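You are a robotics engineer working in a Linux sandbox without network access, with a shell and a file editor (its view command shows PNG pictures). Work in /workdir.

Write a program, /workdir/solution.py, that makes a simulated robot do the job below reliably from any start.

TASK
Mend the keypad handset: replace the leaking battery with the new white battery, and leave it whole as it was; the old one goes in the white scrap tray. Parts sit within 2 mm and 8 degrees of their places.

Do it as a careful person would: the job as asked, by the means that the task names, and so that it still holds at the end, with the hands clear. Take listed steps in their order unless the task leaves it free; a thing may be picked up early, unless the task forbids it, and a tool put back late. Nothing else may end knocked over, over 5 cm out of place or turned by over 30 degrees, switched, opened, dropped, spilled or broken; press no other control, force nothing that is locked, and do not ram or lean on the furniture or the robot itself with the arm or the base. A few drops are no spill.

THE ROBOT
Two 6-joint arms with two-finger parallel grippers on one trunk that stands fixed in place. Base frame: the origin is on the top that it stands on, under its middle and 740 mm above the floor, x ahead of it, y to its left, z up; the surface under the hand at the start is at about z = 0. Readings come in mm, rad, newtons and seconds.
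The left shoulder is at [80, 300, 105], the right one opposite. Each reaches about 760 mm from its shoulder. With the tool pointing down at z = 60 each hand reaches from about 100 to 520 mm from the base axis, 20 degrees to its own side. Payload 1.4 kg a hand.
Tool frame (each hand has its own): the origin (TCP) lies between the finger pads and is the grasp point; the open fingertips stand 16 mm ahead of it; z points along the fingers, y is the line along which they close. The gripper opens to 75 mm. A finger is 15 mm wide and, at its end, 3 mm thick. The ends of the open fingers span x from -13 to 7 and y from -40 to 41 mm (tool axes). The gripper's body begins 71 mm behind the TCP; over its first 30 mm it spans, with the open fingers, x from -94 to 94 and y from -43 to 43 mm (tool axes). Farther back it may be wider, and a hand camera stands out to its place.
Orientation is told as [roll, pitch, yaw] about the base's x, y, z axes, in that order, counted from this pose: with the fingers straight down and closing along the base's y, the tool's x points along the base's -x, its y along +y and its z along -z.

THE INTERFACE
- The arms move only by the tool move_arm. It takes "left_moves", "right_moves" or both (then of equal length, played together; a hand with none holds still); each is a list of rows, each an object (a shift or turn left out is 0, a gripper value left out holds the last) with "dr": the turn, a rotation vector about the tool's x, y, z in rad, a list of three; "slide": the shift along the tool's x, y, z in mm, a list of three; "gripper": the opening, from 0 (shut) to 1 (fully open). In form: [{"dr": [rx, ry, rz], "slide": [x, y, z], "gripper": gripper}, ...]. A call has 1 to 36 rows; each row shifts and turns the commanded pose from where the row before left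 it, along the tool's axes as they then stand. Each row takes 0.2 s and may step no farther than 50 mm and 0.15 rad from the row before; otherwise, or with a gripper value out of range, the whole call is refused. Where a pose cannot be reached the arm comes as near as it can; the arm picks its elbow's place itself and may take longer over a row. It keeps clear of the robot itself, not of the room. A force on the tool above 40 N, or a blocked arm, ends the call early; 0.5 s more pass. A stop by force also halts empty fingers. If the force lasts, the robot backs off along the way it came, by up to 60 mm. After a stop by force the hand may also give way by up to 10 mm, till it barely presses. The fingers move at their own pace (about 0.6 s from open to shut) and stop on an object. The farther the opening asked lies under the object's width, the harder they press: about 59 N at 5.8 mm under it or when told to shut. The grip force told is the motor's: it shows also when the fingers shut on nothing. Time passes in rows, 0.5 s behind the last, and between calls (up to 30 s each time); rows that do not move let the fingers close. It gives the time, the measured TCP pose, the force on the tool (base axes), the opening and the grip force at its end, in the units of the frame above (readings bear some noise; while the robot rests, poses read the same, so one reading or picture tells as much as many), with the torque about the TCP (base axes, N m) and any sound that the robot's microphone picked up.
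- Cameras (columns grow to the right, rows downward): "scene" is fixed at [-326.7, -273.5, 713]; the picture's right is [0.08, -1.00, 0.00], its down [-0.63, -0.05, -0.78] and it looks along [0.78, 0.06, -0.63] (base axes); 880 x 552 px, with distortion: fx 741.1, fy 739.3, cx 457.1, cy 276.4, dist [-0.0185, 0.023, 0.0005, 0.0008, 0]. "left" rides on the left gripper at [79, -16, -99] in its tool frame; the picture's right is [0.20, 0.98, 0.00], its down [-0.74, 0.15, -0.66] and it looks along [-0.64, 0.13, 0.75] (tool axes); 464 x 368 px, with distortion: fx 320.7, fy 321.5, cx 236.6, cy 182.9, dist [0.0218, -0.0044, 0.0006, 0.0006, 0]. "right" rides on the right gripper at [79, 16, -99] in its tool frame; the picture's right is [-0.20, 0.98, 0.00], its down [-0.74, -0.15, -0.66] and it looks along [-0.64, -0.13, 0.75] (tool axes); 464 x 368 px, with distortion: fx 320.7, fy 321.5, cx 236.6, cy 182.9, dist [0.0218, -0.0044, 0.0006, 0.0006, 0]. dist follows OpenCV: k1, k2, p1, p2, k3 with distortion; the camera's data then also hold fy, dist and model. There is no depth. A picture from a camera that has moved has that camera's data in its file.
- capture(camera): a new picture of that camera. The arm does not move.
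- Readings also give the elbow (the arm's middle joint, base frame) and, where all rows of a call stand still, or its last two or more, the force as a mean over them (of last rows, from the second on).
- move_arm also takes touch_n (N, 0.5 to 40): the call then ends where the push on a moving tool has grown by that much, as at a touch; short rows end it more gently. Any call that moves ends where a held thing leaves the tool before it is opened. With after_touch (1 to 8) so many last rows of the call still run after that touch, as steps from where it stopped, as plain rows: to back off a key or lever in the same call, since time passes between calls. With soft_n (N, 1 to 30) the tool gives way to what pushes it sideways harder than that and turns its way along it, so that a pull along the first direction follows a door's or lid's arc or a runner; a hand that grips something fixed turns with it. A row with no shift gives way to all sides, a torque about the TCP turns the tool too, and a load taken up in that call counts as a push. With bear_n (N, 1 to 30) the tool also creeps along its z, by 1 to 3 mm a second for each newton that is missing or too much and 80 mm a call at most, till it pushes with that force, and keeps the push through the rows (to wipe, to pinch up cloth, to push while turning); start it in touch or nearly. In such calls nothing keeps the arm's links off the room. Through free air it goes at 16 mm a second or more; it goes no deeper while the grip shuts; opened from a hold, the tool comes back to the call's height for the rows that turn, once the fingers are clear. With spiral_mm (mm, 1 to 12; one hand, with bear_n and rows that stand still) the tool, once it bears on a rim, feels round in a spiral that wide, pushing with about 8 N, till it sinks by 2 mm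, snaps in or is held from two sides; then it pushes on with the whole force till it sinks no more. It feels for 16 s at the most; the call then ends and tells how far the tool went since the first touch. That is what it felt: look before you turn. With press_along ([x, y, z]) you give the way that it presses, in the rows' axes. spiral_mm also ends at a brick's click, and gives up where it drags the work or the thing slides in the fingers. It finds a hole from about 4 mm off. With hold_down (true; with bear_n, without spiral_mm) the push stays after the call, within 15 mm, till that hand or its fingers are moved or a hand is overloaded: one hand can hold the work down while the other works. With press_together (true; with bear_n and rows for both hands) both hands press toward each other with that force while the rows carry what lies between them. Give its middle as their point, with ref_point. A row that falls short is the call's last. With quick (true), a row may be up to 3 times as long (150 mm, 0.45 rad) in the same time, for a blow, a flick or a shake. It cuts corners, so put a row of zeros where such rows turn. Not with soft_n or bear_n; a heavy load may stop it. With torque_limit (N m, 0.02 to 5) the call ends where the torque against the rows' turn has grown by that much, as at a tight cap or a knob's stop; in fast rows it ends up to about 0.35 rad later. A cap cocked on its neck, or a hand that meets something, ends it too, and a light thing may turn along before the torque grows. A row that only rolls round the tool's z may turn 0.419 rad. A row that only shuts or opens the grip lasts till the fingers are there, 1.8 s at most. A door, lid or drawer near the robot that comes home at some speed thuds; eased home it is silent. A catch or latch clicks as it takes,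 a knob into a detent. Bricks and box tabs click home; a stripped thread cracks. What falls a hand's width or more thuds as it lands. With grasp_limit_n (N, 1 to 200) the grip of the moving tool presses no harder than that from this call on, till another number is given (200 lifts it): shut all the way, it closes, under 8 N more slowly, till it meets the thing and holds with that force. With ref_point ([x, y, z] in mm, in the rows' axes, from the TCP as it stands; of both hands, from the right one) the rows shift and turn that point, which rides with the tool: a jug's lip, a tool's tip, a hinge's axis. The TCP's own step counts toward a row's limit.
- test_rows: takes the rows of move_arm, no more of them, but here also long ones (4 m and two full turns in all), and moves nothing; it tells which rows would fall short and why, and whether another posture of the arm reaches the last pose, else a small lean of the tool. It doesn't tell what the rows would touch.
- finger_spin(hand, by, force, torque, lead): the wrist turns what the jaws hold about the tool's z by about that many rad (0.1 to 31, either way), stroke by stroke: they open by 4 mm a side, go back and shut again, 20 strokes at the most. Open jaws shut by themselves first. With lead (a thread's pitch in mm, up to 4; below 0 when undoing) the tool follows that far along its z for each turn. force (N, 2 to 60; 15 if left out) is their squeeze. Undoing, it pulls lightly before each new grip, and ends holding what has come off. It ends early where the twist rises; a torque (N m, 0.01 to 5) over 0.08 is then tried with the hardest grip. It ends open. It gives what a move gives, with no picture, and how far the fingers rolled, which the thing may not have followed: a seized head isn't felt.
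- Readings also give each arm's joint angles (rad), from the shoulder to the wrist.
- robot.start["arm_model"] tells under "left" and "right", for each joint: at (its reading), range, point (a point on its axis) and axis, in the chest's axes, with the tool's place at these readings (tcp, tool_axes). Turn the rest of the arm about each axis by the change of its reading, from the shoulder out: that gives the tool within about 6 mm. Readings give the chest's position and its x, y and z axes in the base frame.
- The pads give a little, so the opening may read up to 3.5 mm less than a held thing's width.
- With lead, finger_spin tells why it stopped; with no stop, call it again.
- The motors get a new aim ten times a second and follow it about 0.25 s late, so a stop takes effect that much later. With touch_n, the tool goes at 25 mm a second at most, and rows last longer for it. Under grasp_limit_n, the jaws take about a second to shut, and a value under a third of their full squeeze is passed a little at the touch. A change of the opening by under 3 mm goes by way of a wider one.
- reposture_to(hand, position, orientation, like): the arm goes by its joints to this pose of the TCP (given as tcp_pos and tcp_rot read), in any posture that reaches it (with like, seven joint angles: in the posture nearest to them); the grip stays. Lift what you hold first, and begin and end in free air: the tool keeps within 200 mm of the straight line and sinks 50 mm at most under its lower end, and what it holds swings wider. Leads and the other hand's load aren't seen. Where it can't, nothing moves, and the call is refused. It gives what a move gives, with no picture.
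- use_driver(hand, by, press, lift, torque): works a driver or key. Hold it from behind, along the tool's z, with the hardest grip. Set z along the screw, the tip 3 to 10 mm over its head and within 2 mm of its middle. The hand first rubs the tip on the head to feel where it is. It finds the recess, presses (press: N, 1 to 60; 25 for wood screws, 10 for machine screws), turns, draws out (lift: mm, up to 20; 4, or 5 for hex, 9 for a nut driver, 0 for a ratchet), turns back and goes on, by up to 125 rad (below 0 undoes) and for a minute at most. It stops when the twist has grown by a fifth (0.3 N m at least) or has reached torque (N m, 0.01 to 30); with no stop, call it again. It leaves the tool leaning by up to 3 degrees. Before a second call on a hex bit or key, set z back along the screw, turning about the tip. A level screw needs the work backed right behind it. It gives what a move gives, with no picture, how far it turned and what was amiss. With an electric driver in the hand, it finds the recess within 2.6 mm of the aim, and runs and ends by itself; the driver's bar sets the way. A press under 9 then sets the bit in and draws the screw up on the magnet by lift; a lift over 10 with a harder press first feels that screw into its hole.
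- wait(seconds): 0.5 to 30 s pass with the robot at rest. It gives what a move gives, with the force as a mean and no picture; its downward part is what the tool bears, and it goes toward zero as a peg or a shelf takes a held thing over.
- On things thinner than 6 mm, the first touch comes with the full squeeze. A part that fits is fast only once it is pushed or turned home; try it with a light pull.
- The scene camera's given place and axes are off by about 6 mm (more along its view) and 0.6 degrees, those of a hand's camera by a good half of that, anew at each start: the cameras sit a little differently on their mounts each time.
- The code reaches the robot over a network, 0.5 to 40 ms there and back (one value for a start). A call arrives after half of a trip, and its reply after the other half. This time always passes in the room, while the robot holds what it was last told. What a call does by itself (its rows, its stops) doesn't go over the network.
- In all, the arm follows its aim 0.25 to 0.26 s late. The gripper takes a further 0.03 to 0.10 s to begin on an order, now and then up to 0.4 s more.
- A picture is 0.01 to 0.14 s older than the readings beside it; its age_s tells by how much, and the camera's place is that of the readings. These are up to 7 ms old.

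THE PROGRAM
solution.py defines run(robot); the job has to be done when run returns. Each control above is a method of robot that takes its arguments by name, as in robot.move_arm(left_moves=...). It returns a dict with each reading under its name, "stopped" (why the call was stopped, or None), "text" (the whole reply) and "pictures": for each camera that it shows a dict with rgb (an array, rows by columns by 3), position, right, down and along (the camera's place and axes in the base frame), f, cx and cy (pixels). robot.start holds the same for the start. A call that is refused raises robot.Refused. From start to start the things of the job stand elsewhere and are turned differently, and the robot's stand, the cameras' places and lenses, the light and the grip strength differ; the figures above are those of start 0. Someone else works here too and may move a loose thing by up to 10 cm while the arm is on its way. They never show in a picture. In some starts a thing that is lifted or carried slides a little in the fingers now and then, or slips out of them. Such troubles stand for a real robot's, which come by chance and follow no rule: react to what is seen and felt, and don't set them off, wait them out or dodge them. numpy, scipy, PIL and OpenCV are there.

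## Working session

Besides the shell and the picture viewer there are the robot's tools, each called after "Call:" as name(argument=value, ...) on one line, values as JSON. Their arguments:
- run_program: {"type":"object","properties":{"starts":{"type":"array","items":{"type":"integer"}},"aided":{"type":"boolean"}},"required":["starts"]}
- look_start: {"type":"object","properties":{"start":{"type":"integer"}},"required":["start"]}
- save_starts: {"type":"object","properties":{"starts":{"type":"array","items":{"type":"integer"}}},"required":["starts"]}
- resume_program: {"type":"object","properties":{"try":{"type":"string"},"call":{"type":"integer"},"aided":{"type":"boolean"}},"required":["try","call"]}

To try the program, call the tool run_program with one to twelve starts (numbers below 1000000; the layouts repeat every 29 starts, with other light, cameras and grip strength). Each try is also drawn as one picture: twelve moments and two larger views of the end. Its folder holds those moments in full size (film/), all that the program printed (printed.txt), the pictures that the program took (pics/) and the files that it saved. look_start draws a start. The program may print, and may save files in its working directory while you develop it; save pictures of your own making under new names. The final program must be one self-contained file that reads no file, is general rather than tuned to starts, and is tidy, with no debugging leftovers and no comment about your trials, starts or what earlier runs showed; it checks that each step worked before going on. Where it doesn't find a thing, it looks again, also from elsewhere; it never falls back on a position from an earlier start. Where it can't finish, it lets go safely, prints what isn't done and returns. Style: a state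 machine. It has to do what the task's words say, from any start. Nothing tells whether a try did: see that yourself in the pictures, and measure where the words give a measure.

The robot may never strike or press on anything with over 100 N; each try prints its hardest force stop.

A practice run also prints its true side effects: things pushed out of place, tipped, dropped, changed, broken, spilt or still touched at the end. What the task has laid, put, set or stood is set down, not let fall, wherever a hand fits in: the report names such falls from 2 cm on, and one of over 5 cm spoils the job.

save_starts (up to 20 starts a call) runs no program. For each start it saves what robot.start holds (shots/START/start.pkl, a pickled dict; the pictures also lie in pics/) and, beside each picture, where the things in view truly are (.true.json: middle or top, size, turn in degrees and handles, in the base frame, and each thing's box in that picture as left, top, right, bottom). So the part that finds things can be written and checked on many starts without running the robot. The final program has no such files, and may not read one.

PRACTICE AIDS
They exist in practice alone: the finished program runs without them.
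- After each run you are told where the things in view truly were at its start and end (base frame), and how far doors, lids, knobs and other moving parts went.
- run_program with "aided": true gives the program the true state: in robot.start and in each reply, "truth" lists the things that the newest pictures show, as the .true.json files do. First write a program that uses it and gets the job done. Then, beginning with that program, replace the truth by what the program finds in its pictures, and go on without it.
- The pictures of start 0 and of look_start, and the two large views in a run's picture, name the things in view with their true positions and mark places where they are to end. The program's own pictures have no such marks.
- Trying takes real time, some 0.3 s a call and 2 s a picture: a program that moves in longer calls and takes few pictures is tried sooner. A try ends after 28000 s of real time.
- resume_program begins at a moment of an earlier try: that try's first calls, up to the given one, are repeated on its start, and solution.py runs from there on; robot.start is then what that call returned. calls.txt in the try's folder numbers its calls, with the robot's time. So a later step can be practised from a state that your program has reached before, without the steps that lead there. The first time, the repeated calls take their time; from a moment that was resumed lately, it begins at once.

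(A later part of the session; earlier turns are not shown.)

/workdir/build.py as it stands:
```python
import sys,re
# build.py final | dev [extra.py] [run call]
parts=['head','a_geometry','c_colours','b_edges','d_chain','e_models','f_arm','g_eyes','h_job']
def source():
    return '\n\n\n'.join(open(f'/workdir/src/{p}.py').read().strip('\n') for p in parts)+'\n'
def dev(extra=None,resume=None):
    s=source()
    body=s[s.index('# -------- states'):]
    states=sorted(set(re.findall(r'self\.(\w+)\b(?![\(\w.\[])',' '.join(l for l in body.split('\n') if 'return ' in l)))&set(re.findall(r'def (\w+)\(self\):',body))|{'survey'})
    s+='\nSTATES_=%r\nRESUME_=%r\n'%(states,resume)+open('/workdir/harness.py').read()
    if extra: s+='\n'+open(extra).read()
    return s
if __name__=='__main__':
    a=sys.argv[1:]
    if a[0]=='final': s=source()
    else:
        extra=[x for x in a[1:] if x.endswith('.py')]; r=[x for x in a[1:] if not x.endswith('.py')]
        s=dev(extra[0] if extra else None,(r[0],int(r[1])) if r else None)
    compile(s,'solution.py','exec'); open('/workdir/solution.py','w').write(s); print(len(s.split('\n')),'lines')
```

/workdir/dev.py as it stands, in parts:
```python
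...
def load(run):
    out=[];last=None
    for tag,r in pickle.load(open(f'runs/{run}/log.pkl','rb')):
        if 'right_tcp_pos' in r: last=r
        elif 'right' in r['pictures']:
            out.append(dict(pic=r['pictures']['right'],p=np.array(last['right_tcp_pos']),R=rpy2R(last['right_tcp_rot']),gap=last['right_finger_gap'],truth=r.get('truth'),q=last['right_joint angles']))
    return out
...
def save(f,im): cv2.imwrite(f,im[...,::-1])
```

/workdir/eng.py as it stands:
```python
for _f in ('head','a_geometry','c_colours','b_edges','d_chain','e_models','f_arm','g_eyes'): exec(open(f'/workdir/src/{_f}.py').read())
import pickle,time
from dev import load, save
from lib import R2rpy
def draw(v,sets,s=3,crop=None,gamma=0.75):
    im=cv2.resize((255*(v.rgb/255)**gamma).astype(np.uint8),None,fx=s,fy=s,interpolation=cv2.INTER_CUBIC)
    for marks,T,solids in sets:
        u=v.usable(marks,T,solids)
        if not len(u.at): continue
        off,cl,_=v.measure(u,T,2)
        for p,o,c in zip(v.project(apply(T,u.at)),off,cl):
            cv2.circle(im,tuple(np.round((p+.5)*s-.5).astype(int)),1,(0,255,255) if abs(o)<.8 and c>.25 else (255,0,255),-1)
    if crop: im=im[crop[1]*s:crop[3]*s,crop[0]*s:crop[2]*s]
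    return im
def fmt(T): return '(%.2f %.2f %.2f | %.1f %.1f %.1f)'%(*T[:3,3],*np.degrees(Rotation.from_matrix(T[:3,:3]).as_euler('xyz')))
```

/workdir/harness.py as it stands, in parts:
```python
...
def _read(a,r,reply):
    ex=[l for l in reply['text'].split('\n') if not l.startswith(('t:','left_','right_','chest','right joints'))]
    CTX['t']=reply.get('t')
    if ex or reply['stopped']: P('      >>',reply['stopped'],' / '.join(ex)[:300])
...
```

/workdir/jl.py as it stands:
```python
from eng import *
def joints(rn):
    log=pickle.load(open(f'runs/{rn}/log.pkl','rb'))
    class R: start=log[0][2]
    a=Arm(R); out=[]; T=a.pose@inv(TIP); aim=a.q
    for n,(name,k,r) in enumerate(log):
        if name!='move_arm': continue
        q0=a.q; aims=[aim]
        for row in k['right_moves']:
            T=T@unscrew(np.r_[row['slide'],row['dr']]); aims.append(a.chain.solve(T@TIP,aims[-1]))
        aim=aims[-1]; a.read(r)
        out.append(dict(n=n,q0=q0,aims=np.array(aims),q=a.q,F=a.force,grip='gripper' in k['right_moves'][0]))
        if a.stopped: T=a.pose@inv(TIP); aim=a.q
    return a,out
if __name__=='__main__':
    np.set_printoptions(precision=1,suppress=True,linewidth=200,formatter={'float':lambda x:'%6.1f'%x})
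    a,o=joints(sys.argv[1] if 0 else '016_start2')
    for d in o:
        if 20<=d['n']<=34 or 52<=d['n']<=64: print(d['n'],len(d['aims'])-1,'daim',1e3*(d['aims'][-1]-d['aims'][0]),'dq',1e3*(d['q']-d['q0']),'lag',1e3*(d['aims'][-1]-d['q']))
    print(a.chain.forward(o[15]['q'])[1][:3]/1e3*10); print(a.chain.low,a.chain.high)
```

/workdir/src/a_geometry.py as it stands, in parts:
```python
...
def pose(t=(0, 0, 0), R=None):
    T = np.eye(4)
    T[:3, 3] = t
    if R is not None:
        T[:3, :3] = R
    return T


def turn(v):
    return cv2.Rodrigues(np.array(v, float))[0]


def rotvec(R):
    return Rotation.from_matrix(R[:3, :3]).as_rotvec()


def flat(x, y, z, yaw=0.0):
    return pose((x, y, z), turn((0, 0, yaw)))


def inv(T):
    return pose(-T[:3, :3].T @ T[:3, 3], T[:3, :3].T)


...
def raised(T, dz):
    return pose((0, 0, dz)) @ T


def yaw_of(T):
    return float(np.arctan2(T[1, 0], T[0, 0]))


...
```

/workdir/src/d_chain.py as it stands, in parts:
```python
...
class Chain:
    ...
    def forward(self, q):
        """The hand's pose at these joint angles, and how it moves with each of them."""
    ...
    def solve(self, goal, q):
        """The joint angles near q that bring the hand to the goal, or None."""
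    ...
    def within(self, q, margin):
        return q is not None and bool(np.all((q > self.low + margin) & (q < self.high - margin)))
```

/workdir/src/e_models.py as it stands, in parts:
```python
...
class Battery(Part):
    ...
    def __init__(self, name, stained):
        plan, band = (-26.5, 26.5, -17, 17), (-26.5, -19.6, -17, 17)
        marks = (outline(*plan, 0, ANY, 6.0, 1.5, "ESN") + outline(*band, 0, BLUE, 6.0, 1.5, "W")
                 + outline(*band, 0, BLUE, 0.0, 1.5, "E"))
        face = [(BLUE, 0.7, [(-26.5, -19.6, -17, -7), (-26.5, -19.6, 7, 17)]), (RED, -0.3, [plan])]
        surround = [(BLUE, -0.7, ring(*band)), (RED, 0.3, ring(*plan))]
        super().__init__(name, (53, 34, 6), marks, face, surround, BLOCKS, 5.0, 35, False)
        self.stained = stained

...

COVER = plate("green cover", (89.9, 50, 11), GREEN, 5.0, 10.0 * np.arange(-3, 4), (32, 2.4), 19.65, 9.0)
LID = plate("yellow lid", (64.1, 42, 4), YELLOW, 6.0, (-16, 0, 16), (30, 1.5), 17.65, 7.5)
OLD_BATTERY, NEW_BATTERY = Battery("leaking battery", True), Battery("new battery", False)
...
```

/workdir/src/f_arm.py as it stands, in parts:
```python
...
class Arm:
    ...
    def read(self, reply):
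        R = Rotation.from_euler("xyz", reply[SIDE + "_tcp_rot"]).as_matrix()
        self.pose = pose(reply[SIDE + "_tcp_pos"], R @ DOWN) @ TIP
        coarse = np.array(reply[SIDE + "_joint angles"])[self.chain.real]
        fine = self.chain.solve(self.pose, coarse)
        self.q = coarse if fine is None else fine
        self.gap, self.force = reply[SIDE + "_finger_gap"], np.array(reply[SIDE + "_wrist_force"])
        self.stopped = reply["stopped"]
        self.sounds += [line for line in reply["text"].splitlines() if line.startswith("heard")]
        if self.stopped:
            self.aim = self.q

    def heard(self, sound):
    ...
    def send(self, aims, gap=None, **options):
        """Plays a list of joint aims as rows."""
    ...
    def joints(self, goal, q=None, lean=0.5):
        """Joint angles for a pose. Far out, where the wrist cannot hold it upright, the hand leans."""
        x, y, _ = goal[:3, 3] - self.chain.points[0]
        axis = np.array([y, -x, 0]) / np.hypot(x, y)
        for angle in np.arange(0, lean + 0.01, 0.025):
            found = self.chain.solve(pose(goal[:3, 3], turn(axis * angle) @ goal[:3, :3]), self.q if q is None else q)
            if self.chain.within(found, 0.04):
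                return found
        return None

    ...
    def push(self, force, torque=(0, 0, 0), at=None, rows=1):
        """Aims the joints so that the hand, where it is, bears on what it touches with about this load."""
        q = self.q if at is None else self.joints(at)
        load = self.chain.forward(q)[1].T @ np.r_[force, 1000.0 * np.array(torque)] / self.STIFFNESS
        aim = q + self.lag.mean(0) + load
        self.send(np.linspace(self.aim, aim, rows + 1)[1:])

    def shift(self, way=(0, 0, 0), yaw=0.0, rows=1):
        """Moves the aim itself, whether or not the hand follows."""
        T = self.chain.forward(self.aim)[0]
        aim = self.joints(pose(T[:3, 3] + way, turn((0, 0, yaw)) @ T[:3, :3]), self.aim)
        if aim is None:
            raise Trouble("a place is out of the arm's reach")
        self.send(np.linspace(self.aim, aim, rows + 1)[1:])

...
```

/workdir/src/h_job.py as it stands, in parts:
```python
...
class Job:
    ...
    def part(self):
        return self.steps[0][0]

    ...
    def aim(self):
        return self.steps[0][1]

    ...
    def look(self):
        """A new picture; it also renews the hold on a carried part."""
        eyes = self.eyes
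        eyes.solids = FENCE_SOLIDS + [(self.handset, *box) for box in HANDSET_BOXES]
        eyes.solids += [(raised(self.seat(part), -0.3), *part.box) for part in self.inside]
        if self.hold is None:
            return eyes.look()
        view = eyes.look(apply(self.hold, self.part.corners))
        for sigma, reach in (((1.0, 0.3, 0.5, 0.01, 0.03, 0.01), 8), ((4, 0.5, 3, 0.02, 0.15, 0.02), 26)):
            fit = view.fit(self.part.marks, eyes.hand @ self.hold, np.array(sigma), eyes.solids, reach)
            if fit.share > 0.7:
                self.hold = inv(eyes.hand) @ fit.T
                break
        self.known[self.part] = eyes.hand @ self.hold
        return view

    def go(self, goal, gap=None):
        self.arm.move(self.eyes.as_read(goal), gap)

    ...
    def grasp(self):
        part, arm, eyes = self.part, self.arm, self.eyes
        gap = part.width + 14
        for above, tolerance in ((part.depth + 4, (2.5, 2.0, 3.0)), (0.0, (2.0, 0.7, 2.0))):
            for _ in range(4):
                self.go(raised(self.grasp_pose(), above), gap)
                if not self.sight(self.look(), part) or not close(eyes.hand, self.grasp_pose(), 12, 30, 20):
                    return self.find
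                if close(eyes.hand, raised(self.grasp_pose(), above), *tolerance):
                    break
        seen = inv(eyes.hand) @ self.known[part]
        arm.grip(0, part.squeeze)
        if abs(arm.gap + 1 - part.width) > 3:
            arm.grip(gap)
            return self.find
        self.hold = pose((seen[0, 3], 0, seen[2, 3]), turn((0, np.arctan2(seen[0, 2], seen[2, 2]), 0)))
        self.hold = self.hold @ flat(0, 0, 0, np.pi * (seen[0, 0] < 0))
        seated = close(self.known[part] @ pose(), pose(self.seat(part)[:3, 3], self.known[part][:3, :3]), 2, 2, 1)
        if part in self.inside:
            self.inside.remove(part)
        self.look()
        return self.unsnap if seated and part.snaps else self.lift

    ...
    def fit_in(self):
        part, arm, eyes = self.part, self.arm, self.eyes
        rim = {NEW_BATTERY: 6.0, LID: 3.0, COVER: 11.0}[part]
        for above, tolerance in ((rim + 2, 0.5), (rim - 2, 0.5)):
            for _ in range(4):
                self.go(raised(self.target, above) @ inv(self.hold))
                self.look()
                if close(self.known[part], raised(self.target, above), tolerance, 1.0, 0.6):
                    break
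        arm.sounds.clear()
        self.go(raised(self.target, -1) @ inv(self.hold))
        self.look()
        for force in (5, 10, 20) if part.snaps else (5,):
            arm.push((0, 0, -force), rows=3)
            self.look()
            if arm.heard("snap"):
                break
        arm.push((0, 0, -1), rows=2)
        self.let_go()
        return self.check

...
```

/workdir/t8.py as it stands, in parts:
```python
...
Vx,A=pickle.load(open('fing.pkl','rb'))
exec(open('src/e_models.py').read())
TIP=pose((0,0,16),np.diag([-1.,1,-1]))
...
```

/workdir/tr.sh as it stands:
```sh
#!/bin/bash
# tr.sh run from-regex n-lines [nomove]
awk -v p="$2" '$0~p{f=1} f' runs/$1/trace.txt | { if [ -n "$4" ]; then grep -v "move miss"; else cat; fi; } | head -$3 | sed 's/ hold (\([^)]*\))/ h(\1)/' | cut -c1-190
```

```bash
cd /workdir; sed -i "s/'chest','right joints'))\]/'chest','right joints','stops so far'))]/" harness.py; sed -i 's/| head -\$3/| grep -v "None stops so far" | head -$3/' tr.sh; ./tr.sh 018_start2 "== check .leak" 40; python - <<'E'
from jl import *
log=pickle.load(open('runs/018_start2/log.pkl','rb'))
for n in (13,15,17,19,20,21): print(n,log[n][2]['right_joint angles'],log[n][2]['right_tcp_pos'],log[n][2]['right_tcp_rot'],len(log[n][1]['right_moves']))
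print(log[0][2].keys()); s=pickle.load(open('shots/2/start.pkl','rb')); print(s['arm_model']['right'])
E
```

```text
== check [leaking battery put in the scrap tray] call 98 t=109.1
    move miss [-1.39 -0.29 -0.1 ] [ 1.52 -4.05 -0.1 ] F [7.4 1.3 2.1] gap 45.9
    move miss [-2.02 -0.21 -3.8 ] [  3.6  -10.67   0.16] F [7.9 2.1 0.6] gap 75.0
  look#22 hand (165.99 3.15 40.07 | 3.6 -11.0 -0.2)
    sight leaking battery False (165.36 5.73 16.71 | 1.6 -5.1 -0.3) 0.53/100 0.40/62 0.62/60 0.63/60 0.52/100 0.61/100 0.61/100 0.18/93
== find [new battery fitted] call 101 t=111.2
    move miss [ -1.55   1.26 -18.11] [ 1.49 -3.43  0.34] F [3.2 2.  0.8] gap 75.0
  look#24 hand (-141.11 -75.74 26.14 | 1.2 -4.0 0.3)
    sight new battery True (-140.13 -79.97 12.76 | -0.0 0.0 -0.1) 0.84/100
== grasp [new battery fitted] call 103 t=117.1
    move miss [-4.15  0.17  1.11] [ 0.74 -1.16 -0.03] F [-1.5  0.3 -0.3] gap 51.0
  look#26 hand (-144.70 -79.30 18.75 | 0.6 -1.2 0.2)
    sight new battery True (-140.15 -80.02 12.79 | -0.0 0.0 -0.1) 0.84/100
    move miss [23.1   6.39 -1.9 ] [ 1.91 -6.05  0.05] F [-3.   0.6 -0.6] gap 47.7
  look#28 hand (-117.89 -73.09 14.40 | 2.0 -5.8 -0.1)
    sight new battery True (-140.13 -79.91 12.84 | -0.0 0.0 0.0) 0.92/95
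== find [new battery fitted] call 107 t=119.8
    move miss [6.51 2.41 4.54] [ 1.5  -4.4  -0.03] F [-1.4  0.3 -1.7] gap 47.7
    move miss [ -2.13   0.07 -21.41] [ 1.14 -2.59  0.08] F [-3.4 -1.6 -3.3] gap 75.2
  look#31 hand (-141.45 -80.10 20.67 | 1.1 -2.9 -0.1)
    sight new battery True (-140.22 -79.99 12.86 | -0.0 0.0 -0.0) 0.86/100
== grasp [new battery fitted] call 110 t=122.1
    move miss [1.26 0.4  1.78] [ 0.5  -1.4   0.08] F [ 0.2 -0.9 -0.9] gap 51.1
  look#33 hand (-138.56 -80.25 19.18 | 0.4 -1.3 -0.1)
    sight new battery True (-140.17 -80.02 12.87 | -0.1 0.0 -0.1) 0.85/100
    move miss [0.28 0.22 1.2 ] [ 0.25 -0.45  0.07] F [-2.2 -0.9 -2.3] gap 48.0
  look#35 hand (-139.43 -79.81 18.05 | 0.2 -0.6 -0.0)
    sight new battery True (-140.18 -80.01 12.89 | -0.1 0.0 -0.1) 0.86/100
      >> stopped in row 2 (right hand): the force on the tool passed its limit at 40 N (the readings are from after the stop); the commanded pose is now the measured one stops so far: 1, the
    move miss [ 2.45  0.75 -7.73] [ 0.42 -1.31 -0.2 ] F [0.3 0.5 2.9] gap 48.0
  look#37 hand (-138.54 -79.40 0.03 | 0.3 -1.1 -0.2)
    sight new battery True (-140.27 -80.00 12.88 | -0.1 0.1 -0.1) 0.85/100
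    move miss [-3.   -1.53 -2.18] [-0.11  0.74  0.06] F [-3.4  0.4 -2.6] gap 48.0
  look#39 hand (-142.44 -80.69 5.70 | -0.2 0.5 0.0)
    sight new battery True (-140.24 -80.01 12.89 | -0.1 0.1 -0.1) 0.85/100
    move miss [-0.83 -0.58  0.31] [-0.19  0.17  0.05] F [-0.8 -0.3 -2.3] gap 48.0
  look#41 hand (-141.10 -80.32 8.18 | -0.2 0.4 0.0)
    sight new battery True (-140.22 -80.01 12.90 | -0.1 0.1 -0.1) 0.85/100
    grip (0, 35)  (-139.72 -80.12 9.89 | 0.2 -0.2 -0.2) F [ 0.4 -0.2 -0.1] gap 33.0
  look#43 hand (-139.94 -80.41 9.79 | 0.1 -0.1 -0.2) h(-0.58 0.24 4.02 | -0.2 0.6 0.1) 0.84/67 err (-290.08 -82.50 3.82 | -0.1 0.5 0.4)
13 [0.278, 1.019, 0.0, 0.595, 1.433, 1.545, 0.262] [510.4, -156.0, 49.9] [0.049, -0.086, 0.014] 7
15 [0.272, 1.07, 0.0, 0.501, 1.417, 1.552, 0.257] [529.2, -154.4, 48.3] [0.057, -0.145, 0.012] 1
17 [0.278, 1.08, 0.0, 0.503, 1.419, 1.552, 0.258] [527.0, -152.0, 42.9] [0.054, -0.131, 0.018] 2
19 [0.276, 1.072, 0.0, 0.518, 1.412, 1.552, 0.258] [526.8, -152.7, 42.9] [0.056, -0.131, 0.016] 1
20 [0.274, 0.902, 0.0, 0.757, 1.265, 1.543, 0.257] [524.3, -153.4, 62.9] [0.082, -0.202, 0.01] 2
21 [0.278, 0.853, 0.0, 0.824, 1.22, 1.553, 0.258] [523.2, -153.3, 69.1] [0.08, -0.232, 0.012] 2
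dict_keys(['stopped', 'text', 't', 'left_tcp_pos', 'left_tcp_rot', 'left_wrist_force', 'left_torque', 'left_finger_gap', 'left_gripper_force', 'left_joint angles', 'left_elbow', 'right_tcp_pos', 'right_tcp_rot', 'right_wrist_force', 'right_torque', 'right_finger_gap', 'right_gripper_force', 'right_joint angles', 'right_elbow', 'chest position', 'chest axes', 'taken', 'pictures', 'arm_model'])
{'at': [0.0089, 0.45448, 0.0, 1.28893, 1.41808, 1.56137, 0.01257], 'range': [[-2.58309, 3.01942], [-1.53589, 2.05949], [0.0, 0.0], [0.03491, 3.05433], [-1.53589, 1.53589], [0.03491, 3.10669], [-2.05949, 2.05949]], 'point': [[60.0, -300.0, -40.9], [80.0, -299.8, 0.0], [80.0, -299.8, 0.0], [195.9, -298.8, 237.2], [447.5, -296.5, 254.3], [485.6, -296.2, 179.5], [445.4, -296.2, 145.0]], 'axis': [[0.0, 0.0, 1.0], [-0.0089, 1.0, 0.0], [0.0, 0.0, 0.0], [-0.0089, 1.0, 0.0], [-0.0089, 1.0, 0.0], [-0.9998, -0.0089, 0.0199], [-0.0199, 0.0093, -0.9998]], 'slides': [False, False, False, False, False, False, False], 'tcp': [398.8, -294.9, 14.9], 'tool_axes': [[-0.9998, 0.0037, 0.02], [0.0039, 1.0, 0.0092], [-0.0199, 0.0093, -0.9998]]}
```

```bash
cd /workdir; ./tr.sh 018_start2 "== find .yellow lid fit" 32 | cut -c1-170
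```

```text
== find [yellow lid fitted] call 149 t=150.5
    move miss [-1.01 -2.5  -1.81] [-0.34  0.52  0.21] F [3.9 0.5 0.7] gap 74.9
  look#72 hand (-139.55 5.86 39.54 | -1.1 -0.1 0.7)
    sight yellow lid True (-140.88 10.42 10.61 | -0.2 0.2 0.3) 1.00/100
== grasp [yellow lid fitted] call 151 t=153.3
    move miss [-1.8  -0.34 -2.67] [-0.11  0.6   0.09] F [-1.5 -2.6  1.2] gap 55.7
  look#74 hand (-142.87 8.66 12.31 | -0.5 0.6 0.3)
    sight yellow lid True (-140.91 10.43 10.61 | -0.2 0.1 0.3) 1.00/116
    move miss [-2.24 -1.67 -1.8 ] [-0.38  0.4   0.1 ] F [-1.8 -2.3 -2.5] gap 55.7
  look#76 hand (-143.18 9.43 12.17 | -0.5 0.6 0.5)
    sight yellow lid True (-140.90 10.44 10.61 | -0.2 0.1 0.3) 1.00/116
    move miss [ 1.24 -0.15  0.56] [ 0.18 -0.27 -0.06] F [-0.5  0.8 -0.5] gap 55.7
  look#78 hand (-140.60 11.26 15.34 | 0.0 -0.1 0.5)
    sight yellow lid True (-140.87 10.43 10.61 | -0.2 0.1 0.3) 1.00/116
    move miss [-0.21 -0.87 -1.88] [-0.21  0.15 -0.02] F [0.3 0.8 1. ] gap 55.7
  look#80 hand (-141.31 8.91 1.95 | -0.6 0.3 0.2)
    sight yellow lid True (-140.90 10.41 10.61 | -0.2 0.1 0.3) 1.00/116
    move miss [0.59 1.92 1.06] [ 0.33 -0.42  0.14] F [ 0.7 -1.  -0.4] gap 55.7
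  look#82 hand (-139.33 10.99 3.22 | 0.1 -0.3 0.1)
    sight yellow lid True (-140.89 10.42 10.60 | -0.2 0.1 0.3) 1.00/116
    grip (0, 200)  (-137.96 11.77 3.72 | 0.4 -0.6 0.0) F [1.3 0.5 0. ] gap 40.8
  look#84 hand (-138.21 12.07 3.74 | 0.4 -0.6 0.1) h(-1.06 -0.11 7.79 | 0.6 -0.1 -0.6) 0.96/79 err (-153.81 11.91 -2.23 | 1.0 -0.8 -0.5)
== lift [yellow lid fitted] call 163 t=161.8
    move miss [ 0.53 -1.37 -0.96] [ 0.12 -0.11 -0.11] F [-0.5 -0.8 -2.2] gap 40.8
  look#86 hand (-137.86 12.31 25.27 | 0.6 -0.8 0.2) h(-1.13 -0.15 7.86 | 1.0 0.1 -0.7) 0.97/79 err (-153.54 12.08 19.36 | 1.5 -0.7 -0.6)
== carry [yellow lid fitted] call 165 t=163.1
    move miss [ 0.04 -0.32  0.6 ] [-0.06 -0.06  0.04] F [-5.7 -1.5 -1.7] gap 40.8
  look#88 hand (14.05 2.79 26.47 | -0.2 0.2 0.8) h(-1.04 -0.26 7.69 | 1.3 0.0 -0.7) 0.97/79 err (-1.41 2.54 16.52 | 1.1 0.2 0.0)
== fit_in [yellow lid fitted] call 167 t=165.8
    move miss [-0.95  1.02 -1.09] [ 0.12 -0.02  0.05] F [-0.8 -0.4  1.8] gap 40.8
  look#90 hand (13.70 -0.67 14.15 | -1.3 0.3 0.6) h(-1.11 -0.15 7.83 | 1.5 -0.1 -0.7) 0.97/79 err (-1.82 -0.65 4.34 | 0.2 0.2 -0.1)
    move miss [-1.68 -0.16 -0.96] [-0.33  0.29  0.16] F [-0.5 -1.2 -0.8] gap 40.8
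```

```bash
cd /workdir; cat > t12.py <<'E'
from replay import *
log=pickle.load(open('runs/018_start2/log.pkl','rb'))
import numpy as np,cv2
ims=[cv2.resize(log[n][2]['pictures']['right']['rgb'][0:220,110:350],None,fx=2,fy=2,interpolation=cv2.INTER_CUBIC) for n in (18,22,57,65,70,100,106,139)]
ims=[(255*(i/255)**.7).astype(np.uint8) for i in ims]
save('v/m.png',np.vstack([np.hstack(ims[:4]),np.hstack(ims[4:])]))
E
python t12.py
```

```text
(no output)
```

View /workdir/v/m.png

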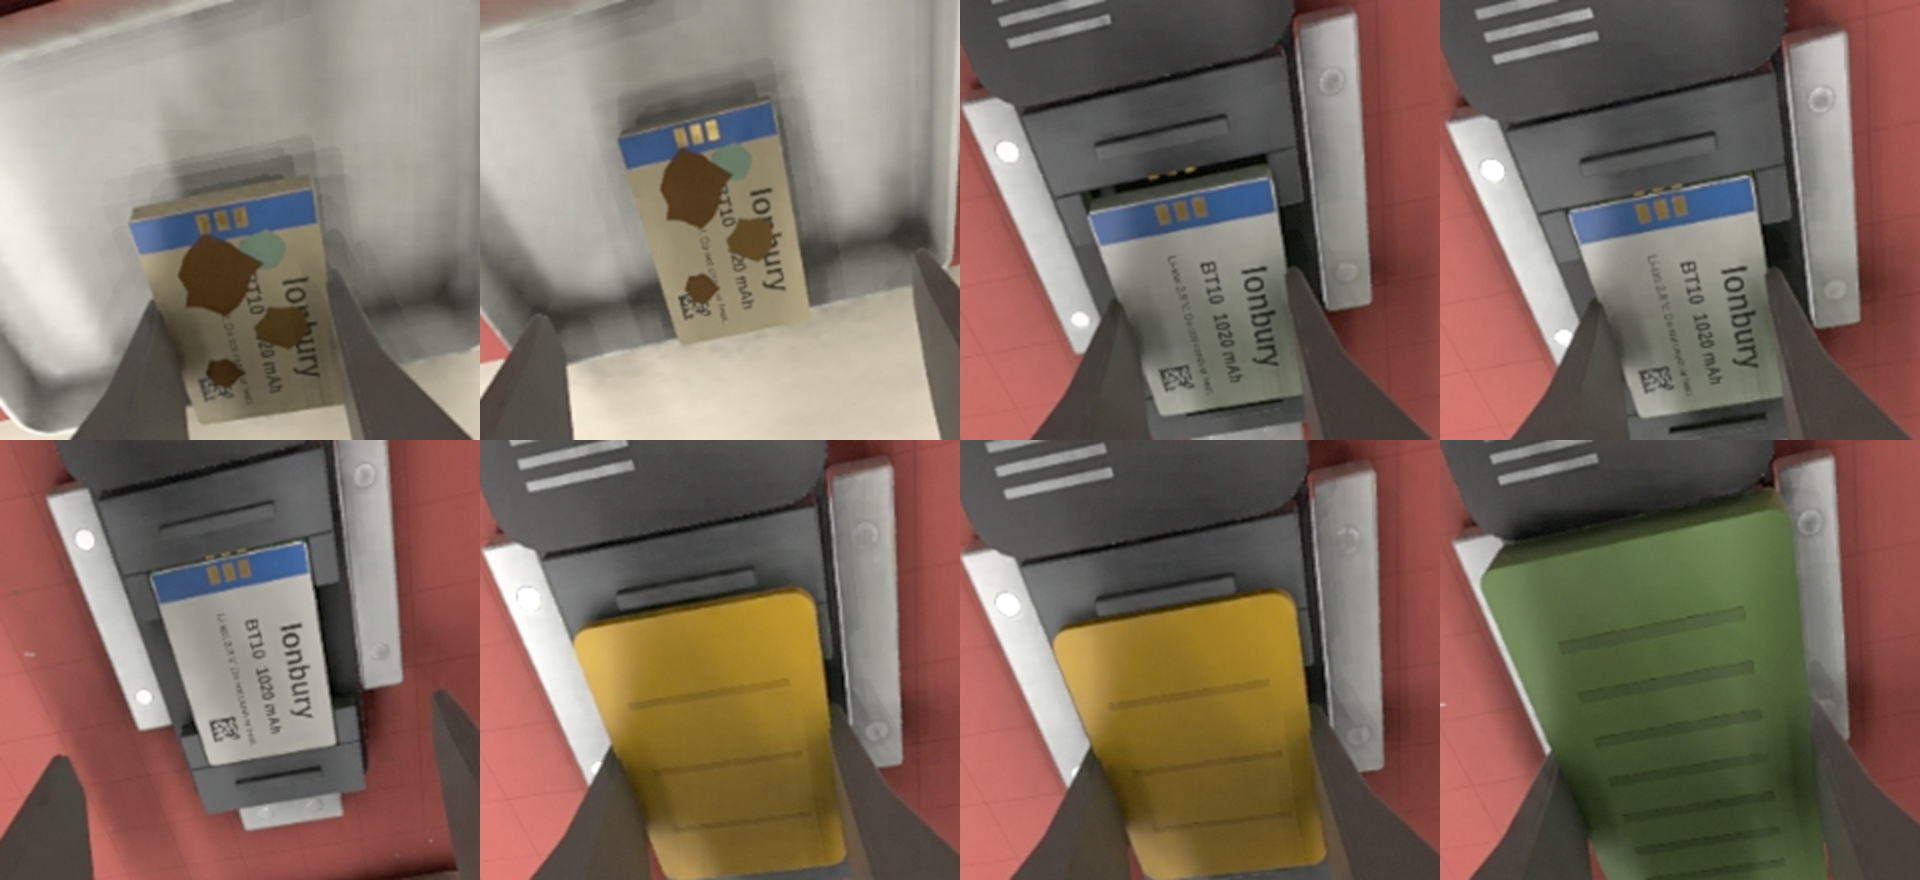

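```bash
cd /workdir; python - <<'E'
p='src/f_arm.py'; s=open(p).read()
s=s.replace("if self.chain.within(found, 0.04):","if self.chain.within(found, 0.14):")
s=s.replace('''        if self.stopped:
            self.aim = self.q
''','''        if self.stopped or "out of reach" in reply["text"]:
            self.aim = self.q
''')
s=s.replace('''        aim = self.joints(pose(T[:3, 3] + way, turn((0, 0, yaw)) @ T[:3, :3]), self.aim)
''','''        aim = self.chain.solve(pose(T[:3, 3] + way, turn((0, 0, yaw)) @ T[:3, :3]), self.aim)
''')
s=s.replace("q = self.q if at is None else self.joints(at)","q = self.q if at is None else self.chain.solve(at, self.q)")
open(p,'w').write(s)
p='src/h_job.py'; s=open(p).read()
s=s.replace("(((1.0, 0.3, 0.5, 0.01, 0.03, 0.01), 8), ((4, 0.5, 3, 0.02, 0.15, 0.02), 26))","(((1.0, 0.4, 0.7, 0.03, 0.03, 0.015), 8), ((4, 0.5, 3, 0.04, 0.15, 0.02), 26))")
s=s.replace("(0.0, (2.0, 0.7, 2.0))","(0.0, (2.2, 1.3, 2.0))").replace("(part.depth + 4, (2.5, 2.0, 3.0))","(part.depth + 4, (3.0, 3.0, 3.0))")
s=s.replace("        for force in (5, 10, 20) if part.snaps else (5,):","        for force in (5, 10, 20) if part.snaps else (5, 10):")
open(p,'w').write(s)
p='src/e_models.py'; s=open(p).read()
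s=s.replace("BLOCKS, 5.0, 35, False)","BLOCKS, 5.2, 30 if stained else 200, False)").replace("17.65, 7.5)","17.65, 7.0)").replace("19.65, 9.0)","19.65, 8.5)")
open(p,'w').write(s)
E
python build.py dev
```

```text
1159 lines
```

Call:
run_program(starts=[2,7,10,5])

```text
start 2: the program ran to its end; ended at 204 s after 213 calls; force stops 0; side effects: none; picture: runs/019_start2/film.png
truly, at the start (base frame, mm): new white battery middle [220.0, -240.0, 19.0], turned 0.0 degrees; green battery cover middle [375.0, -160.0, 23.0], turned 0.0 degrees; scrap top [510.0, -160.0, 13.0], turned 0.0 degrees; battery change leaflet middle [404.0, 148.0, 133.0], turned 0.0 degrees; red work board middle [360.0, -180.0, 8.0], turned 0.0 degrees; keypad handset middle [360.0, -160.0, 19.0], turned 0.0 degrees; white scrap tray middle [510.0, -160.0, 19.0], turned 0.0 degrees; yellow polishing cloth middle [789.0, 108.0, 16.0]
truly, at the end (base frame, mm): green battery cover middle [374.0, -160.0, 23.0], turned 0.0 degrees; leaking battery middle [509.0, -159.0, 16.0], turned 0.0 degrees; scrap top [510.0, -160.0, 13.0], turned 0.0 degrees; keypad handset middle [360.0, -160.0, 19.0], turned 0.0 degrees; red work board middle [360.0, -180.0, 8.0], turned 0.0 degrees; battery change leaflet middle [404.0, 148.0, 133.0], turned 0.0 degrees; white scrap tray middle [510.0, -160.0, 19.0], turned 0.0 degrees; yellow polishing cloth middle [789.0, 108.0, 16.0]
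calls 213 pics 94 real 385 t 204.0 states 40 finds 6

start 7: the program ran to its end; ended at 99 s after 65 calls; force stops 0; side effects: kp body was pushed out of place; picture: runs/019_start7/film.png
truly, at the start (base frame, mm): new white battery middle [220.0, -240.0, 19.0], turned 0.0 degrees; green battery cover middle [375.0, -160.0, 23.0], turned 0.0 degrees; scrap top [510.0, -160.0, 13.0], turned 0.0 degrees; red work board middle [360.0, -180.0, 8.0], turned 0.0 degrees; keypad handset middle [360.0, -160.0, 19.0], turned 0.0 degrees; battery change leaflet middle [411.0, 123.0, 133.0], turned -6.0 degrees; white scrap tray middle [510.0, -160.0, 19.0], turned 0.0 degrees; yellow polishing cloth middle [789.0, 108.0, 16.0]
truly, at the end (base frame, mm): new white battery middle [220.0, -240.0, 19.0], turned 0.0 degrees; green battery cover middle [370.0, -256.0, 23.0], turned 0.0 degrees; keypad handset middle [355.0, -256.0, 19.0], turned 0.0 degrees; battery change leaflet middle [411.0, 123.0, 133.0], turned -6.0 degrees; red work board middle [360.0, -180.0, 8.0], turned 0.0 degrees; white scrap tray middle [510.0, -160.0, 19.0], turned 0.0 degrees; yellow polishing cloth middle [789.0, 108.0, 16.0]
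Not done: the yellow lid cannot be found
calls 65 pics 32 real 157 t 99.4 states 8 finds 2

start 10: the program ran to its end; ended at 206 s after 211 calls; force stops 0; side effects: none; picture: runs/019_start10/film.png
truly, at the start (base frame, mm): new white battery middle [220.0, -240.0, 19.0], turned 0.0 degrees; green battery cover middle [375.0, -160.0, 23.0], turned 0.0 degrees; scrap top [348.0, -280.0, 13.0], turned -56.0 degrees; white scrap tray middle [348.0, -280.0, 19.0], turned -56.0 degrees; red work board middle [360.0, -180.0, 8.0], turned 0.0 degrees; keypad handset middle [360.0, -160.0, 19.0], turned 0.0 degrees; battery change leaflet middle [328.0, 133.0, 133.0], turned 5.0 degrees; yellow polishing cloth middle [789.0, 108.0, 16.0]
truly, at the end (base frame, mm): green battery cover middle [375.0, -160.0, 23.0], turned 0.0 degrees; leaking battery middle [347.0, -282.0, 16.0], turned 0.0 degrees; scrap top [348.0, -280.0, 13.0], turned -56.0 degrees; keypad handset middle [360.0, -160.0, 19.0], turned 0.0 degrees; red work board middle [360.0, -180.0, 8.0], turned 0.0 degrees; white scrap tray middle [348.0, -280.0, 19.0], turned -56.0 degrees; battery change leaflet middle [328.0, 133.0, 133.0], turned 5.0 degrees; yellow polishing cloth middle [789.0, 108.0, 16.0]
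calls 211 pics 92 real 409 t 206.3 states 40 finds 6

start 5: the program ran to its end; ended at 209 s after 214 calls; force stops 0; side effects: none; picture: runs/019_start5/film.png
truly, at the start (base frame, mm): new white battery middle [220.0, -240.0, 19.0], turned 0.0 degrees; green battery cover middle [375.0, -160.0, 23.0], turned 0.0 degrees; scrap top [510.0, -160.0, 13.0], turned 0.0 degrees; battery change leaflet middle [383.0, 165.0, 133.0], turned 4.0 degrees; red work board middle [360.0, -180.0, 8.0], turned 0.0 degrees; keypad handset middle [360.0, -160.0, 19.0], turned 0.0 degrees; white scrap tray middle [510.0, -160.0, 19.0], turned 0.0 degrees; yellow polishing cloth middle [789.0, 108.0, 16.0]
truly, at the end (base frame, mm): green battery cover middle [375.0, -160.0, 24.0], turned 0.0 degrees; leaking battery middle [510.0, -161.0, 16.0], turned -1.0 degrees; scrap top [510.0, -160.0, 13.0], turned 0.0 degrees; keypad handset middle [360.0, -160.0, 19.0], turned 0.0 degrees; battery change leaflet middle [383.0, 165.0, 133.0], turned 4.0 degrees; red work board middle [360.0, -180.0, 8.0], turned 0.0 degrees; white scrap tray middle [510.0, -160.0, 19.0], turned 0.0 degrees; yellow polishing cloth middle [789.0, 108.0, 16.0]
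calls 214 pics 93 real 395 t 208.8 states 40 finds 6
```

```bash
cd /workdir; ./tr.sh 019_start7 "== unsnap" 16 | cut -c1-150; cat > ins.py <<'E'
import sys,re
for rn in sys.argv[1:]:
    on=False
    for l in open(f'runs/{rn}/trace.txt'):
        if l.startswith('=='):
            on='fitted' in l and any(k in l for k in ('fit_in','check','press','align','enter'))
            if on and 'check' not in l: print('\n'+rn[4:],l.split()[1],l.split()[2][1:],end=': ')
        elif on:
            if 'err' in l:
                v=[float(x) for x in re.findall(r'-?\d+\.\d+',l.split('err')[1])]; print('[%.1f %.1f %.1f|%.1f %.1f %.1f]'%tuple(v),end=' ')
            elif 'heard' in l: print(l.split('heard:')[1].strip().upper(),end=' ')
            elif l.strip().startswith('push'): print('P'+l.split('((')[1].split(')')[0].replace(' ',''),end=' ')
            elif 'sight' in l: print('=>',l[l.index('('):].strip()[:52],end='')
print()
E
python ins.py 019_start2 019_start10 019_start5
```

```text
start2 fit_in new: [-1.5 -1.4 10.2|-1.1 0.6 0.4] [-1.9 0.4 6.6|-0.4 0.4 0.4] [1.7 0.7 6.8|0.0 -0.2 -0.1] [0.6 0.1 7.9|0.1 -0.2 0.1] [-0.9 -0.3 5.3|0.1 -0.1 -0.1] [-0.8 -0.3 5.2|0.1 -0.0 0.0] [-0.8 -0.2 4.7|-0.1 0.5 -0.1] [-0.5 -0.4 2.5|-0.1 0.2 0.0] [-0.4 -0.4 1.4|-0.1 0.1 0.1] P0,0,-5 [-0.4 -0.4 1.4|-0.1 0.0 0.1] P0,0,-10 [-0.4 -0.4 1.3|-0.1 0.0 0.1] P0,0,-1 => (13.82 0.84 15.01 | -0.1 0.1 0.1) 1.00/100
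start2 fit_in yellow: [-0.2 0.8 4.7|0.4 -0.1 -0.2] [-0.6 -0.3 4.8|0.1 -0.1 -0.1] [0.8 0.3 4.8|-0.1 0.3 -0.1] [1.6 0.5 4.3|0.1 -1.1 -0.1] [-0.5 0.6 2.5|0.1 0.7 0.3] [-0.3 0.5 1.2|0.2 0.1 -0.0] [-0.3 0.4 1.3|0.3 0.1 -0.0] [-0.1 0.1 1.2|0.1 -0.1 0.0] [-0.1 0.2 1.1|0.0 -0.1 -0.1] P0,0,-5 [-0.1 0.1 1.1|-0.0 -0.1 -0.1] P0,0,-10 [-0.1 0.1 1.0|0.0 -0.1 -0.1] SNAP P0,0,-20 [-0.5 0.1 0.1|-0.0 -0.0 -0.2] P0,0,-1 => (14.00 0.15 17.74 | -0.0 -0.0 -0.2) 1.00/100
start2 fit_in green: [-0.3 0.7 14.6|0.1 -0.1 -0.1] [-1.8 -0.1 11.1|-0.2 0.6 0.1] [-1.8 -0.1 11.2|-0.2 0.7 0.1] [0.3 0.2 11.1|-0.1 -0.3 0.0] [0.1 -0.1 10.3|0.2 -0.3 -0.0] [-0.1 -0.6 9.2|-0.1 -0.1 -0.1] [0.2 -0.5 9.1|-0.2 -0.0 0.1] [0.4 -0.3 9.0|-0.1 -0.0 -0.1] [-0.2 -0.0 0.9|0.0 0.1 -0.0] SNAP P0,0,-5 [-0.1 0.1 0.0|-0.1 0.1 -0.0] P0,0,-1 => (14.35 0.08 19.59 | -0.1 0.1 0.1) 1.00/199
start10 fit_in new: [1.2 1.1 9.2|0.5 -0.2 0.2] [-2.0 -0.5 6.3|0.2 0.5 -0.1] [0.7 -0.3 9.5|-0.1 0.2 -0.3] [1.0 0.3 7.2|0.1 -0.1 0.2] [0.6 0.8 6.6|0.1 -0.2 0.1] [0.7 0.8 6.5|0.2 -0.3 0.1] [0.7 0.8 6.5|0.1 -0.3 0.1] [0.7 0.7 6.5|0.3 -0.3 0.1] [0.8 0.7 6.4|0.3 -0.3 0.0] P0,0,-5 [1.0 0.5 6.4|0.3 -0.4 0.0] P0,0,-10 [1.3 0.4 6.4|0.2 -0.5 0.0] P0,0,-1 => (15.76 0.42 20.13 | 0.2 -0.5 0.0) 0.69/100 0.48/64 0
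start10 fit_in yellow: [0.7 -1.4 5.9|-0.1 -0.8 0.2] [-0.2 -0.3 6.0|0.1 0.5 -0.0] [1.0 0.3 5.6|-0.1 -0.8 0.1] [-0.1 0.3 6.2|-0.2 0.8 0.2] [-0.7 0.1 1.2|-0.0 0.2 0.1] [-0.6 0.1 1.2|0.1 0.1 0.1] [-0.4 -0.0 1.2|0.1 0.1 -0.0] [-0.3 -0.1 1.1|0.0 0.1 -0.1] P0,0,-5 [-0.2 -0.1 1.1|0.0 0.1 -0.1] P0,0,-10 [-0.0 -0.1 1.0|0.0 -0.0 -0.1] SNAP P0,0,-20 [-0.3 0.2 0.0|-0.0 -0.1 -0.0] P0,0,-1 => (14.23 0.21 17.69 | -0.0 -0.1 -0.1) 1.00/100
start10 fit_in green: [-1.2 0.8 13.0|0.0 -0.3 0.1] [-1.3 0.8 12.1|-0.2 0.3 0.2] [-1.1 -0.2 12.4|-0.2 0.5 0.1] [0.0 0.3 12.0|-0.2 -0.1 -0.1] [0.0 -1.4 11.3|-0.1 0.4 0.2] [0.5 -1.2 7.8|0.1 -0.1 0.1] [1.7 -0.5 10.4|0.1 -0.2 -0.3] [0.7 -0.7 9.6|0.1 -0.1 -0.1] [0.2 0.1 0.6|0.4 -0.4 0.1] SNAP P0,0,-5 [0.3 0.0 0.1|0.4 -0.4 0.1] P0,0,-1 => (14.67 0.12 19.67 | 0.4 -0.3 0.2) 1.00/199
start5 fit_in new: [-2.9 0.2 9.6|0.4 -0.2 0.4] [-2.9 -0.1 7.5|0.2 0.5 0.3] [1.7 -0.0 8.5|-0.1 -0.2 0.1] [1.4 0.2 7.6|-0.1 -0.1 -0.3] [-0.9 0.3 4.1|0.0 0.1 -0.1] [-0.3 0.4 4.3|0.1 0.0 0.2] [-0.2 0.6 0.8|-0.0 0.3 -0.0] P0,0,-5 [-0.2 0.6 0.8|-0.1 0.2 -0.0] P0,0,-10 [-0.2 0.6 0.7|-0.1 0.2 -0.0] P0,0,-1 => (14.24 0.64 14.42 | -0.1 0.3 0.0) 1.00/100
start5 fit_in yellow: [0.3 0.4 3.9|0.3 -0.7 0.1] [-0.4 0.5 2.8|0.1 0.1 0.1] [-0.9 -0.5 3.6|-0.3 0.2 -0.1] [0.7 0.1 6.7|-0.2 -0.1 0.1] [2.1 1.1 2.8|0.3 -0.5 0.1] [2.0 1.1 2.8|0.3 -0.5 0.1] [2.0 1.0 2.7|0.3 -0.5 0.1] [2.0 1.0 2.7|0.2 -0.4 -0.2] [1.8 0.9 2.6|0.3 -0.5 0.0] P0,0,-5 [1.8 0.9 2.7|0.3 -0.5 0.1] P0,0,-10 [1.8 1.0 2.5|0.1 -0.6 0.1] P0,0,-20 [1.8 1.0 2.3|-0.2 -1.0 0.0] P0,0,-1 => (13.90 2.23 19.81 | -0.2 -1.0 0.2) 0.89/100
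start5 fit_in green: [-0.5 0.9 13.3|0.3 0.3 0.4] [-0.4 0.2 13.3|0.1 0.4 0.1] [0.0 0.2 10.1|0.2 -0.3 -0.0] [0.2 0.2 10.3|0.1 -0.3 -0.0] [0.1 0.2 8.1|-0.1 0.2 -0.0] SNAP [0.3 0.1 0.3|0.0 0.0 -0.0] P0,0,-5 [0.3 0.1 0.3|0.0 -0.0 -0.0] P0,0,-1 POP, SNAP => (14.97 0.09 20.14 | -0.0 -0.1 -0.0) 0.94/194
```

```bash
cd /workdir; ./tr.sh 019_start7 "== grasp" 16 1 | cut -c1-150; grep "== fit_in" runs/019_start{2,10}/trace.txt; cat >> src/f_arm.py <<'E'

    def rub(self, way, yaw, radius):
        """With the wrist alone, rubs the hand round a point near by, in a widening spiral."""
        wrist = np.linalg.inv(self.chain.forward(self.q)[1][[0, 1, 5], 3:])
        middle = np.r_[self.aim[:3], (self.q + self.lag.mean(0))[3:] + wrist @ (*way, yaw)]
        angles = np.arange(24) * np.pi / 3
        radii = np.linspace(0.3, 1, len(angles)) * radius
        spiral = np.c_[radii * np.cos(angles), radii * np.sin(angles), 0.004 * radii * np.sin(0.6 * angles)]
        self.send([*(middle + np.c_[np.zeros_like(spiral), spiral @ wrist.T]), middle])
E
cat > x2.py <<'E'
def experiment(j):
    a=j.arm; part=j.part; T=j.target
    rim={NEW_BATTERY:6.0,LID:2.6,COVER:9.5}[part]
    def err(): return inv(T)@j.known[part]
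    def show(t): e=err(); print(t,'[%.1f %.1f %.1f|%.1f %.1f %.1f]'%(*e[:3,3],*np.degrees(rotvec(e))),end=' ')
    for off in [(2,0,0),(-2,0,0),(0,1.7,0),(0,-1.7,0),(1.5,1.5,1),(-1.5,-1.5,-1),(1.5,-1.5,-1),(-1.5,1.5,1)]:
        G=T@flat(off[0],off[1],0,np.radians(off[2]))
        j.go(raised(j.known[part],rim+5-err()[2,3])@inv(j.hold))
        j.go(raised(G,rim+3)@inv(j.hold)); j.look()
        j.go(raised(G,rim-2.5)@inv(j.hold)); j.look(); show('')
        for k in range(3):
            if err()[2,3]<rim-1.2: break
            e=err(); a.rub(-e[:2,3],-yaw_of(e),4.5); j.look(); show('rub')
            if err()[2,3]>rim-1.2: a.shift((0,0,-1))
        print()
    j.go(raised(T,rim+8)@inv(j.hold))
E
```

```text
== grasp [green cover set aside] call 27 t=55.7
  look#29 hand (14.57 18.99 23.45 | -0.2 0.3 0.0)
    sight green cover True (14.53 20.02 19.52 | -0.0 0.0 -0.0) 0.89/199
  look#31 hand (14.10 19.97 10.35 | -0.2 0.2 0.1)
    sight green cover True (14.53 20.02 19.53 | -0.0 -0.0 -0.0) 0.92/199
    grip (0, 200)  (13.80 19.95 9.05 | -0.3 0.2 -0.3) F [ 0.4 -0.3  2.1] gap 48.9
  look#33 hand (13.80 19.96 9.33 | -0.2 0.3 -0.2) h(0.76 -0.10 10.01 | 0.2 -0.5 0.1) 0.97/155
== lift [green cover set aside] call 33 t=59.9
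  look#35 hand (13.58 19.89 25.06 | -0.4 0.8 -0.2) h(0.56 -0.04 10.33 | 0.2 -0.2 0.2) 0.99/156
== carry [green cover set aside] call 35 t=61.3
  look#37 UNPLACED hand (13.59 -82.10 24.77 | -0.3 0.4 -0.3) h(0.54 0.01 10.39 | 0.4 -0.1 0.2) 1.00/156 err (0.19 -0.05 24.16 | 0.1 0.3 -0.0)
== set_down [green cover set aside] call 37 t=63.5
  look#39 hand (9.03 -75.94 9.63 | 0.5 0.3 -0.2) h(0.53 -0.02 10.40 | 0.1 -0.1 0.1) 1.00/156 err (-4.39 5.93 9.02 | 0.7 0.2 -0.0)
  look#41 hand (9.05 -76.04 9.60 | 0.6 0.3 -0.2) h(0.54 -0.03 10.36 | 0.0 -0.1 0.1) 1.00/156 err (-4.35 5.83 8.96 | 0.6 0.2 -0.0)
    grip (62,)  (12.47 -78.25 2.31 | 0.2 -0.3 -0.3) F [-1.8  0.8  2.1] gap 62.0
== check [green cover set aside] call 42 t=67.3
runs/019_start2/trace.txt:== fit_in [new battery fitted] call 105 t=122.5
runs/019_start2/trace.txt:== fit_in [yellow lid fitted] call 146 t=154.2
runs/019_start2/trace.txt:== fit_in [green cover fitted] call 187 t=184.4
runs/019_start10/trace.txt:== fit_in [new battery fitted] call 105 t=121.6
runs/019_start10/trace.txt:== fit_in [yellow lid fitted] call 144 t=154.2
runs/019_start10/trace.txt:== fit_in [green cover fitted] call 185 t=186.8
```

```bash
cd /workdir; ./tr.sh 019_start7 "== survey" 40 | grep -v sight | head -26 | cut -c1-110; python build.py dev x2.py 019_start2 105
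```

```text
== survey [green cover set aside] call 0 t=0.0
    move miss [ 0.66 -0.35  0.07] [0.17 0.11 0.14] F [4.1 1.2 0.3] gap 75.0
    move miss [ 0.5  -0.27  0.95] [ 0.02 -0.13  0.1 ] F [-2.4 -0.8 -0.4] gap 75.0
    move miss [-0.14  0.51  0.33] [-0.04 -0.12 -0.23] F [3.1 0.8 0.4] gap 75.0
  look#7 hand (-127.13 -34.74 70.80 | -0.3 -0.4 -0.1)
    move miss [-0.73 -0.57  0.42] [ 1.43 -4.11  0.14] F [-7.7 -1.4 -2.6] gap 75.0
  look#9 hand (119.63 4.34 69.18 | 2.1 -3.3 0.3)
    move miss [-0.14 -0.11 -0.54] [-0.01 -0.14 -0.12] F [3.9 0.9 1.3] gap 75.0
  look#11 hand (7.59 -102.68 71.39 | 0.8 0.3 -0.1)
    move miss [-0.42 -0.17  1.19] [0.16 0.09 0.01] F [-4.2 -2.4 -1.6] gap 75.0
  look#13 hand (17.23 79.07 71.25 | -1.5 -1.1 -0.1)
    move miss [0.38 0.22 0.45] [-0.03 -0.27 -0.06] F [3.4 1.2 0.8] gap 75.0
  look#15 hand (-136.02 -127.08 70.14 | 1.9 0.5 0.1)
    move miss [-0.24 -0.51  1.24] [ 0.12 -0.48 -0.03] F [-9.2 -1.7 -3.1] gap 75.0
  look#17 hand (109.04 -112.22 71.49 | 0.3 -0.5 -0.3)
    move miss [-1.28 -0.72  0.77] [-0.27  0.22  0.07] F [3.8 3.  0.5] gap 75.0
  look#19 hand (-143.53 66.69 69.89 | -3.4 -1.3 0.2)
    move miss [-0.91 -0.95 -2.35] [ 3.08 -6.26 -0.17] F [-8.5 -2.8 -2.8] gap 75.0
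  look#21 hand (119.47 74.88 63.34 | 4.1 -4.4 -0.1)
    move miss [ 0.62  0.29 -0.9 ] [-0.22  0.33  0.3 ] F [4.9 2.1 1.2] gap 75.0
  look#23 hand (2.40 4.59 73.56 | 0.2 -0.1 0.3)
== find [green cover set aside] call 23 t=51.3
    move miss [-0.59 -0.27 -0.25] [0.05 0.07 0.34] F [-1.2  0.   0.4] gap 75.0
  look#25 hand (13.79 -0.08 43.34 | 0.1 0.0 0.3)
    move miss [-1.3  -0.99 -0.57] [-0.02  0.34  0.14] F [-4.1 -2.  -0.1] gap 75.0
  look#27 hand (15.52 16.34 41.31 | -0.1 0.1 -0.1)
1185 lines
```

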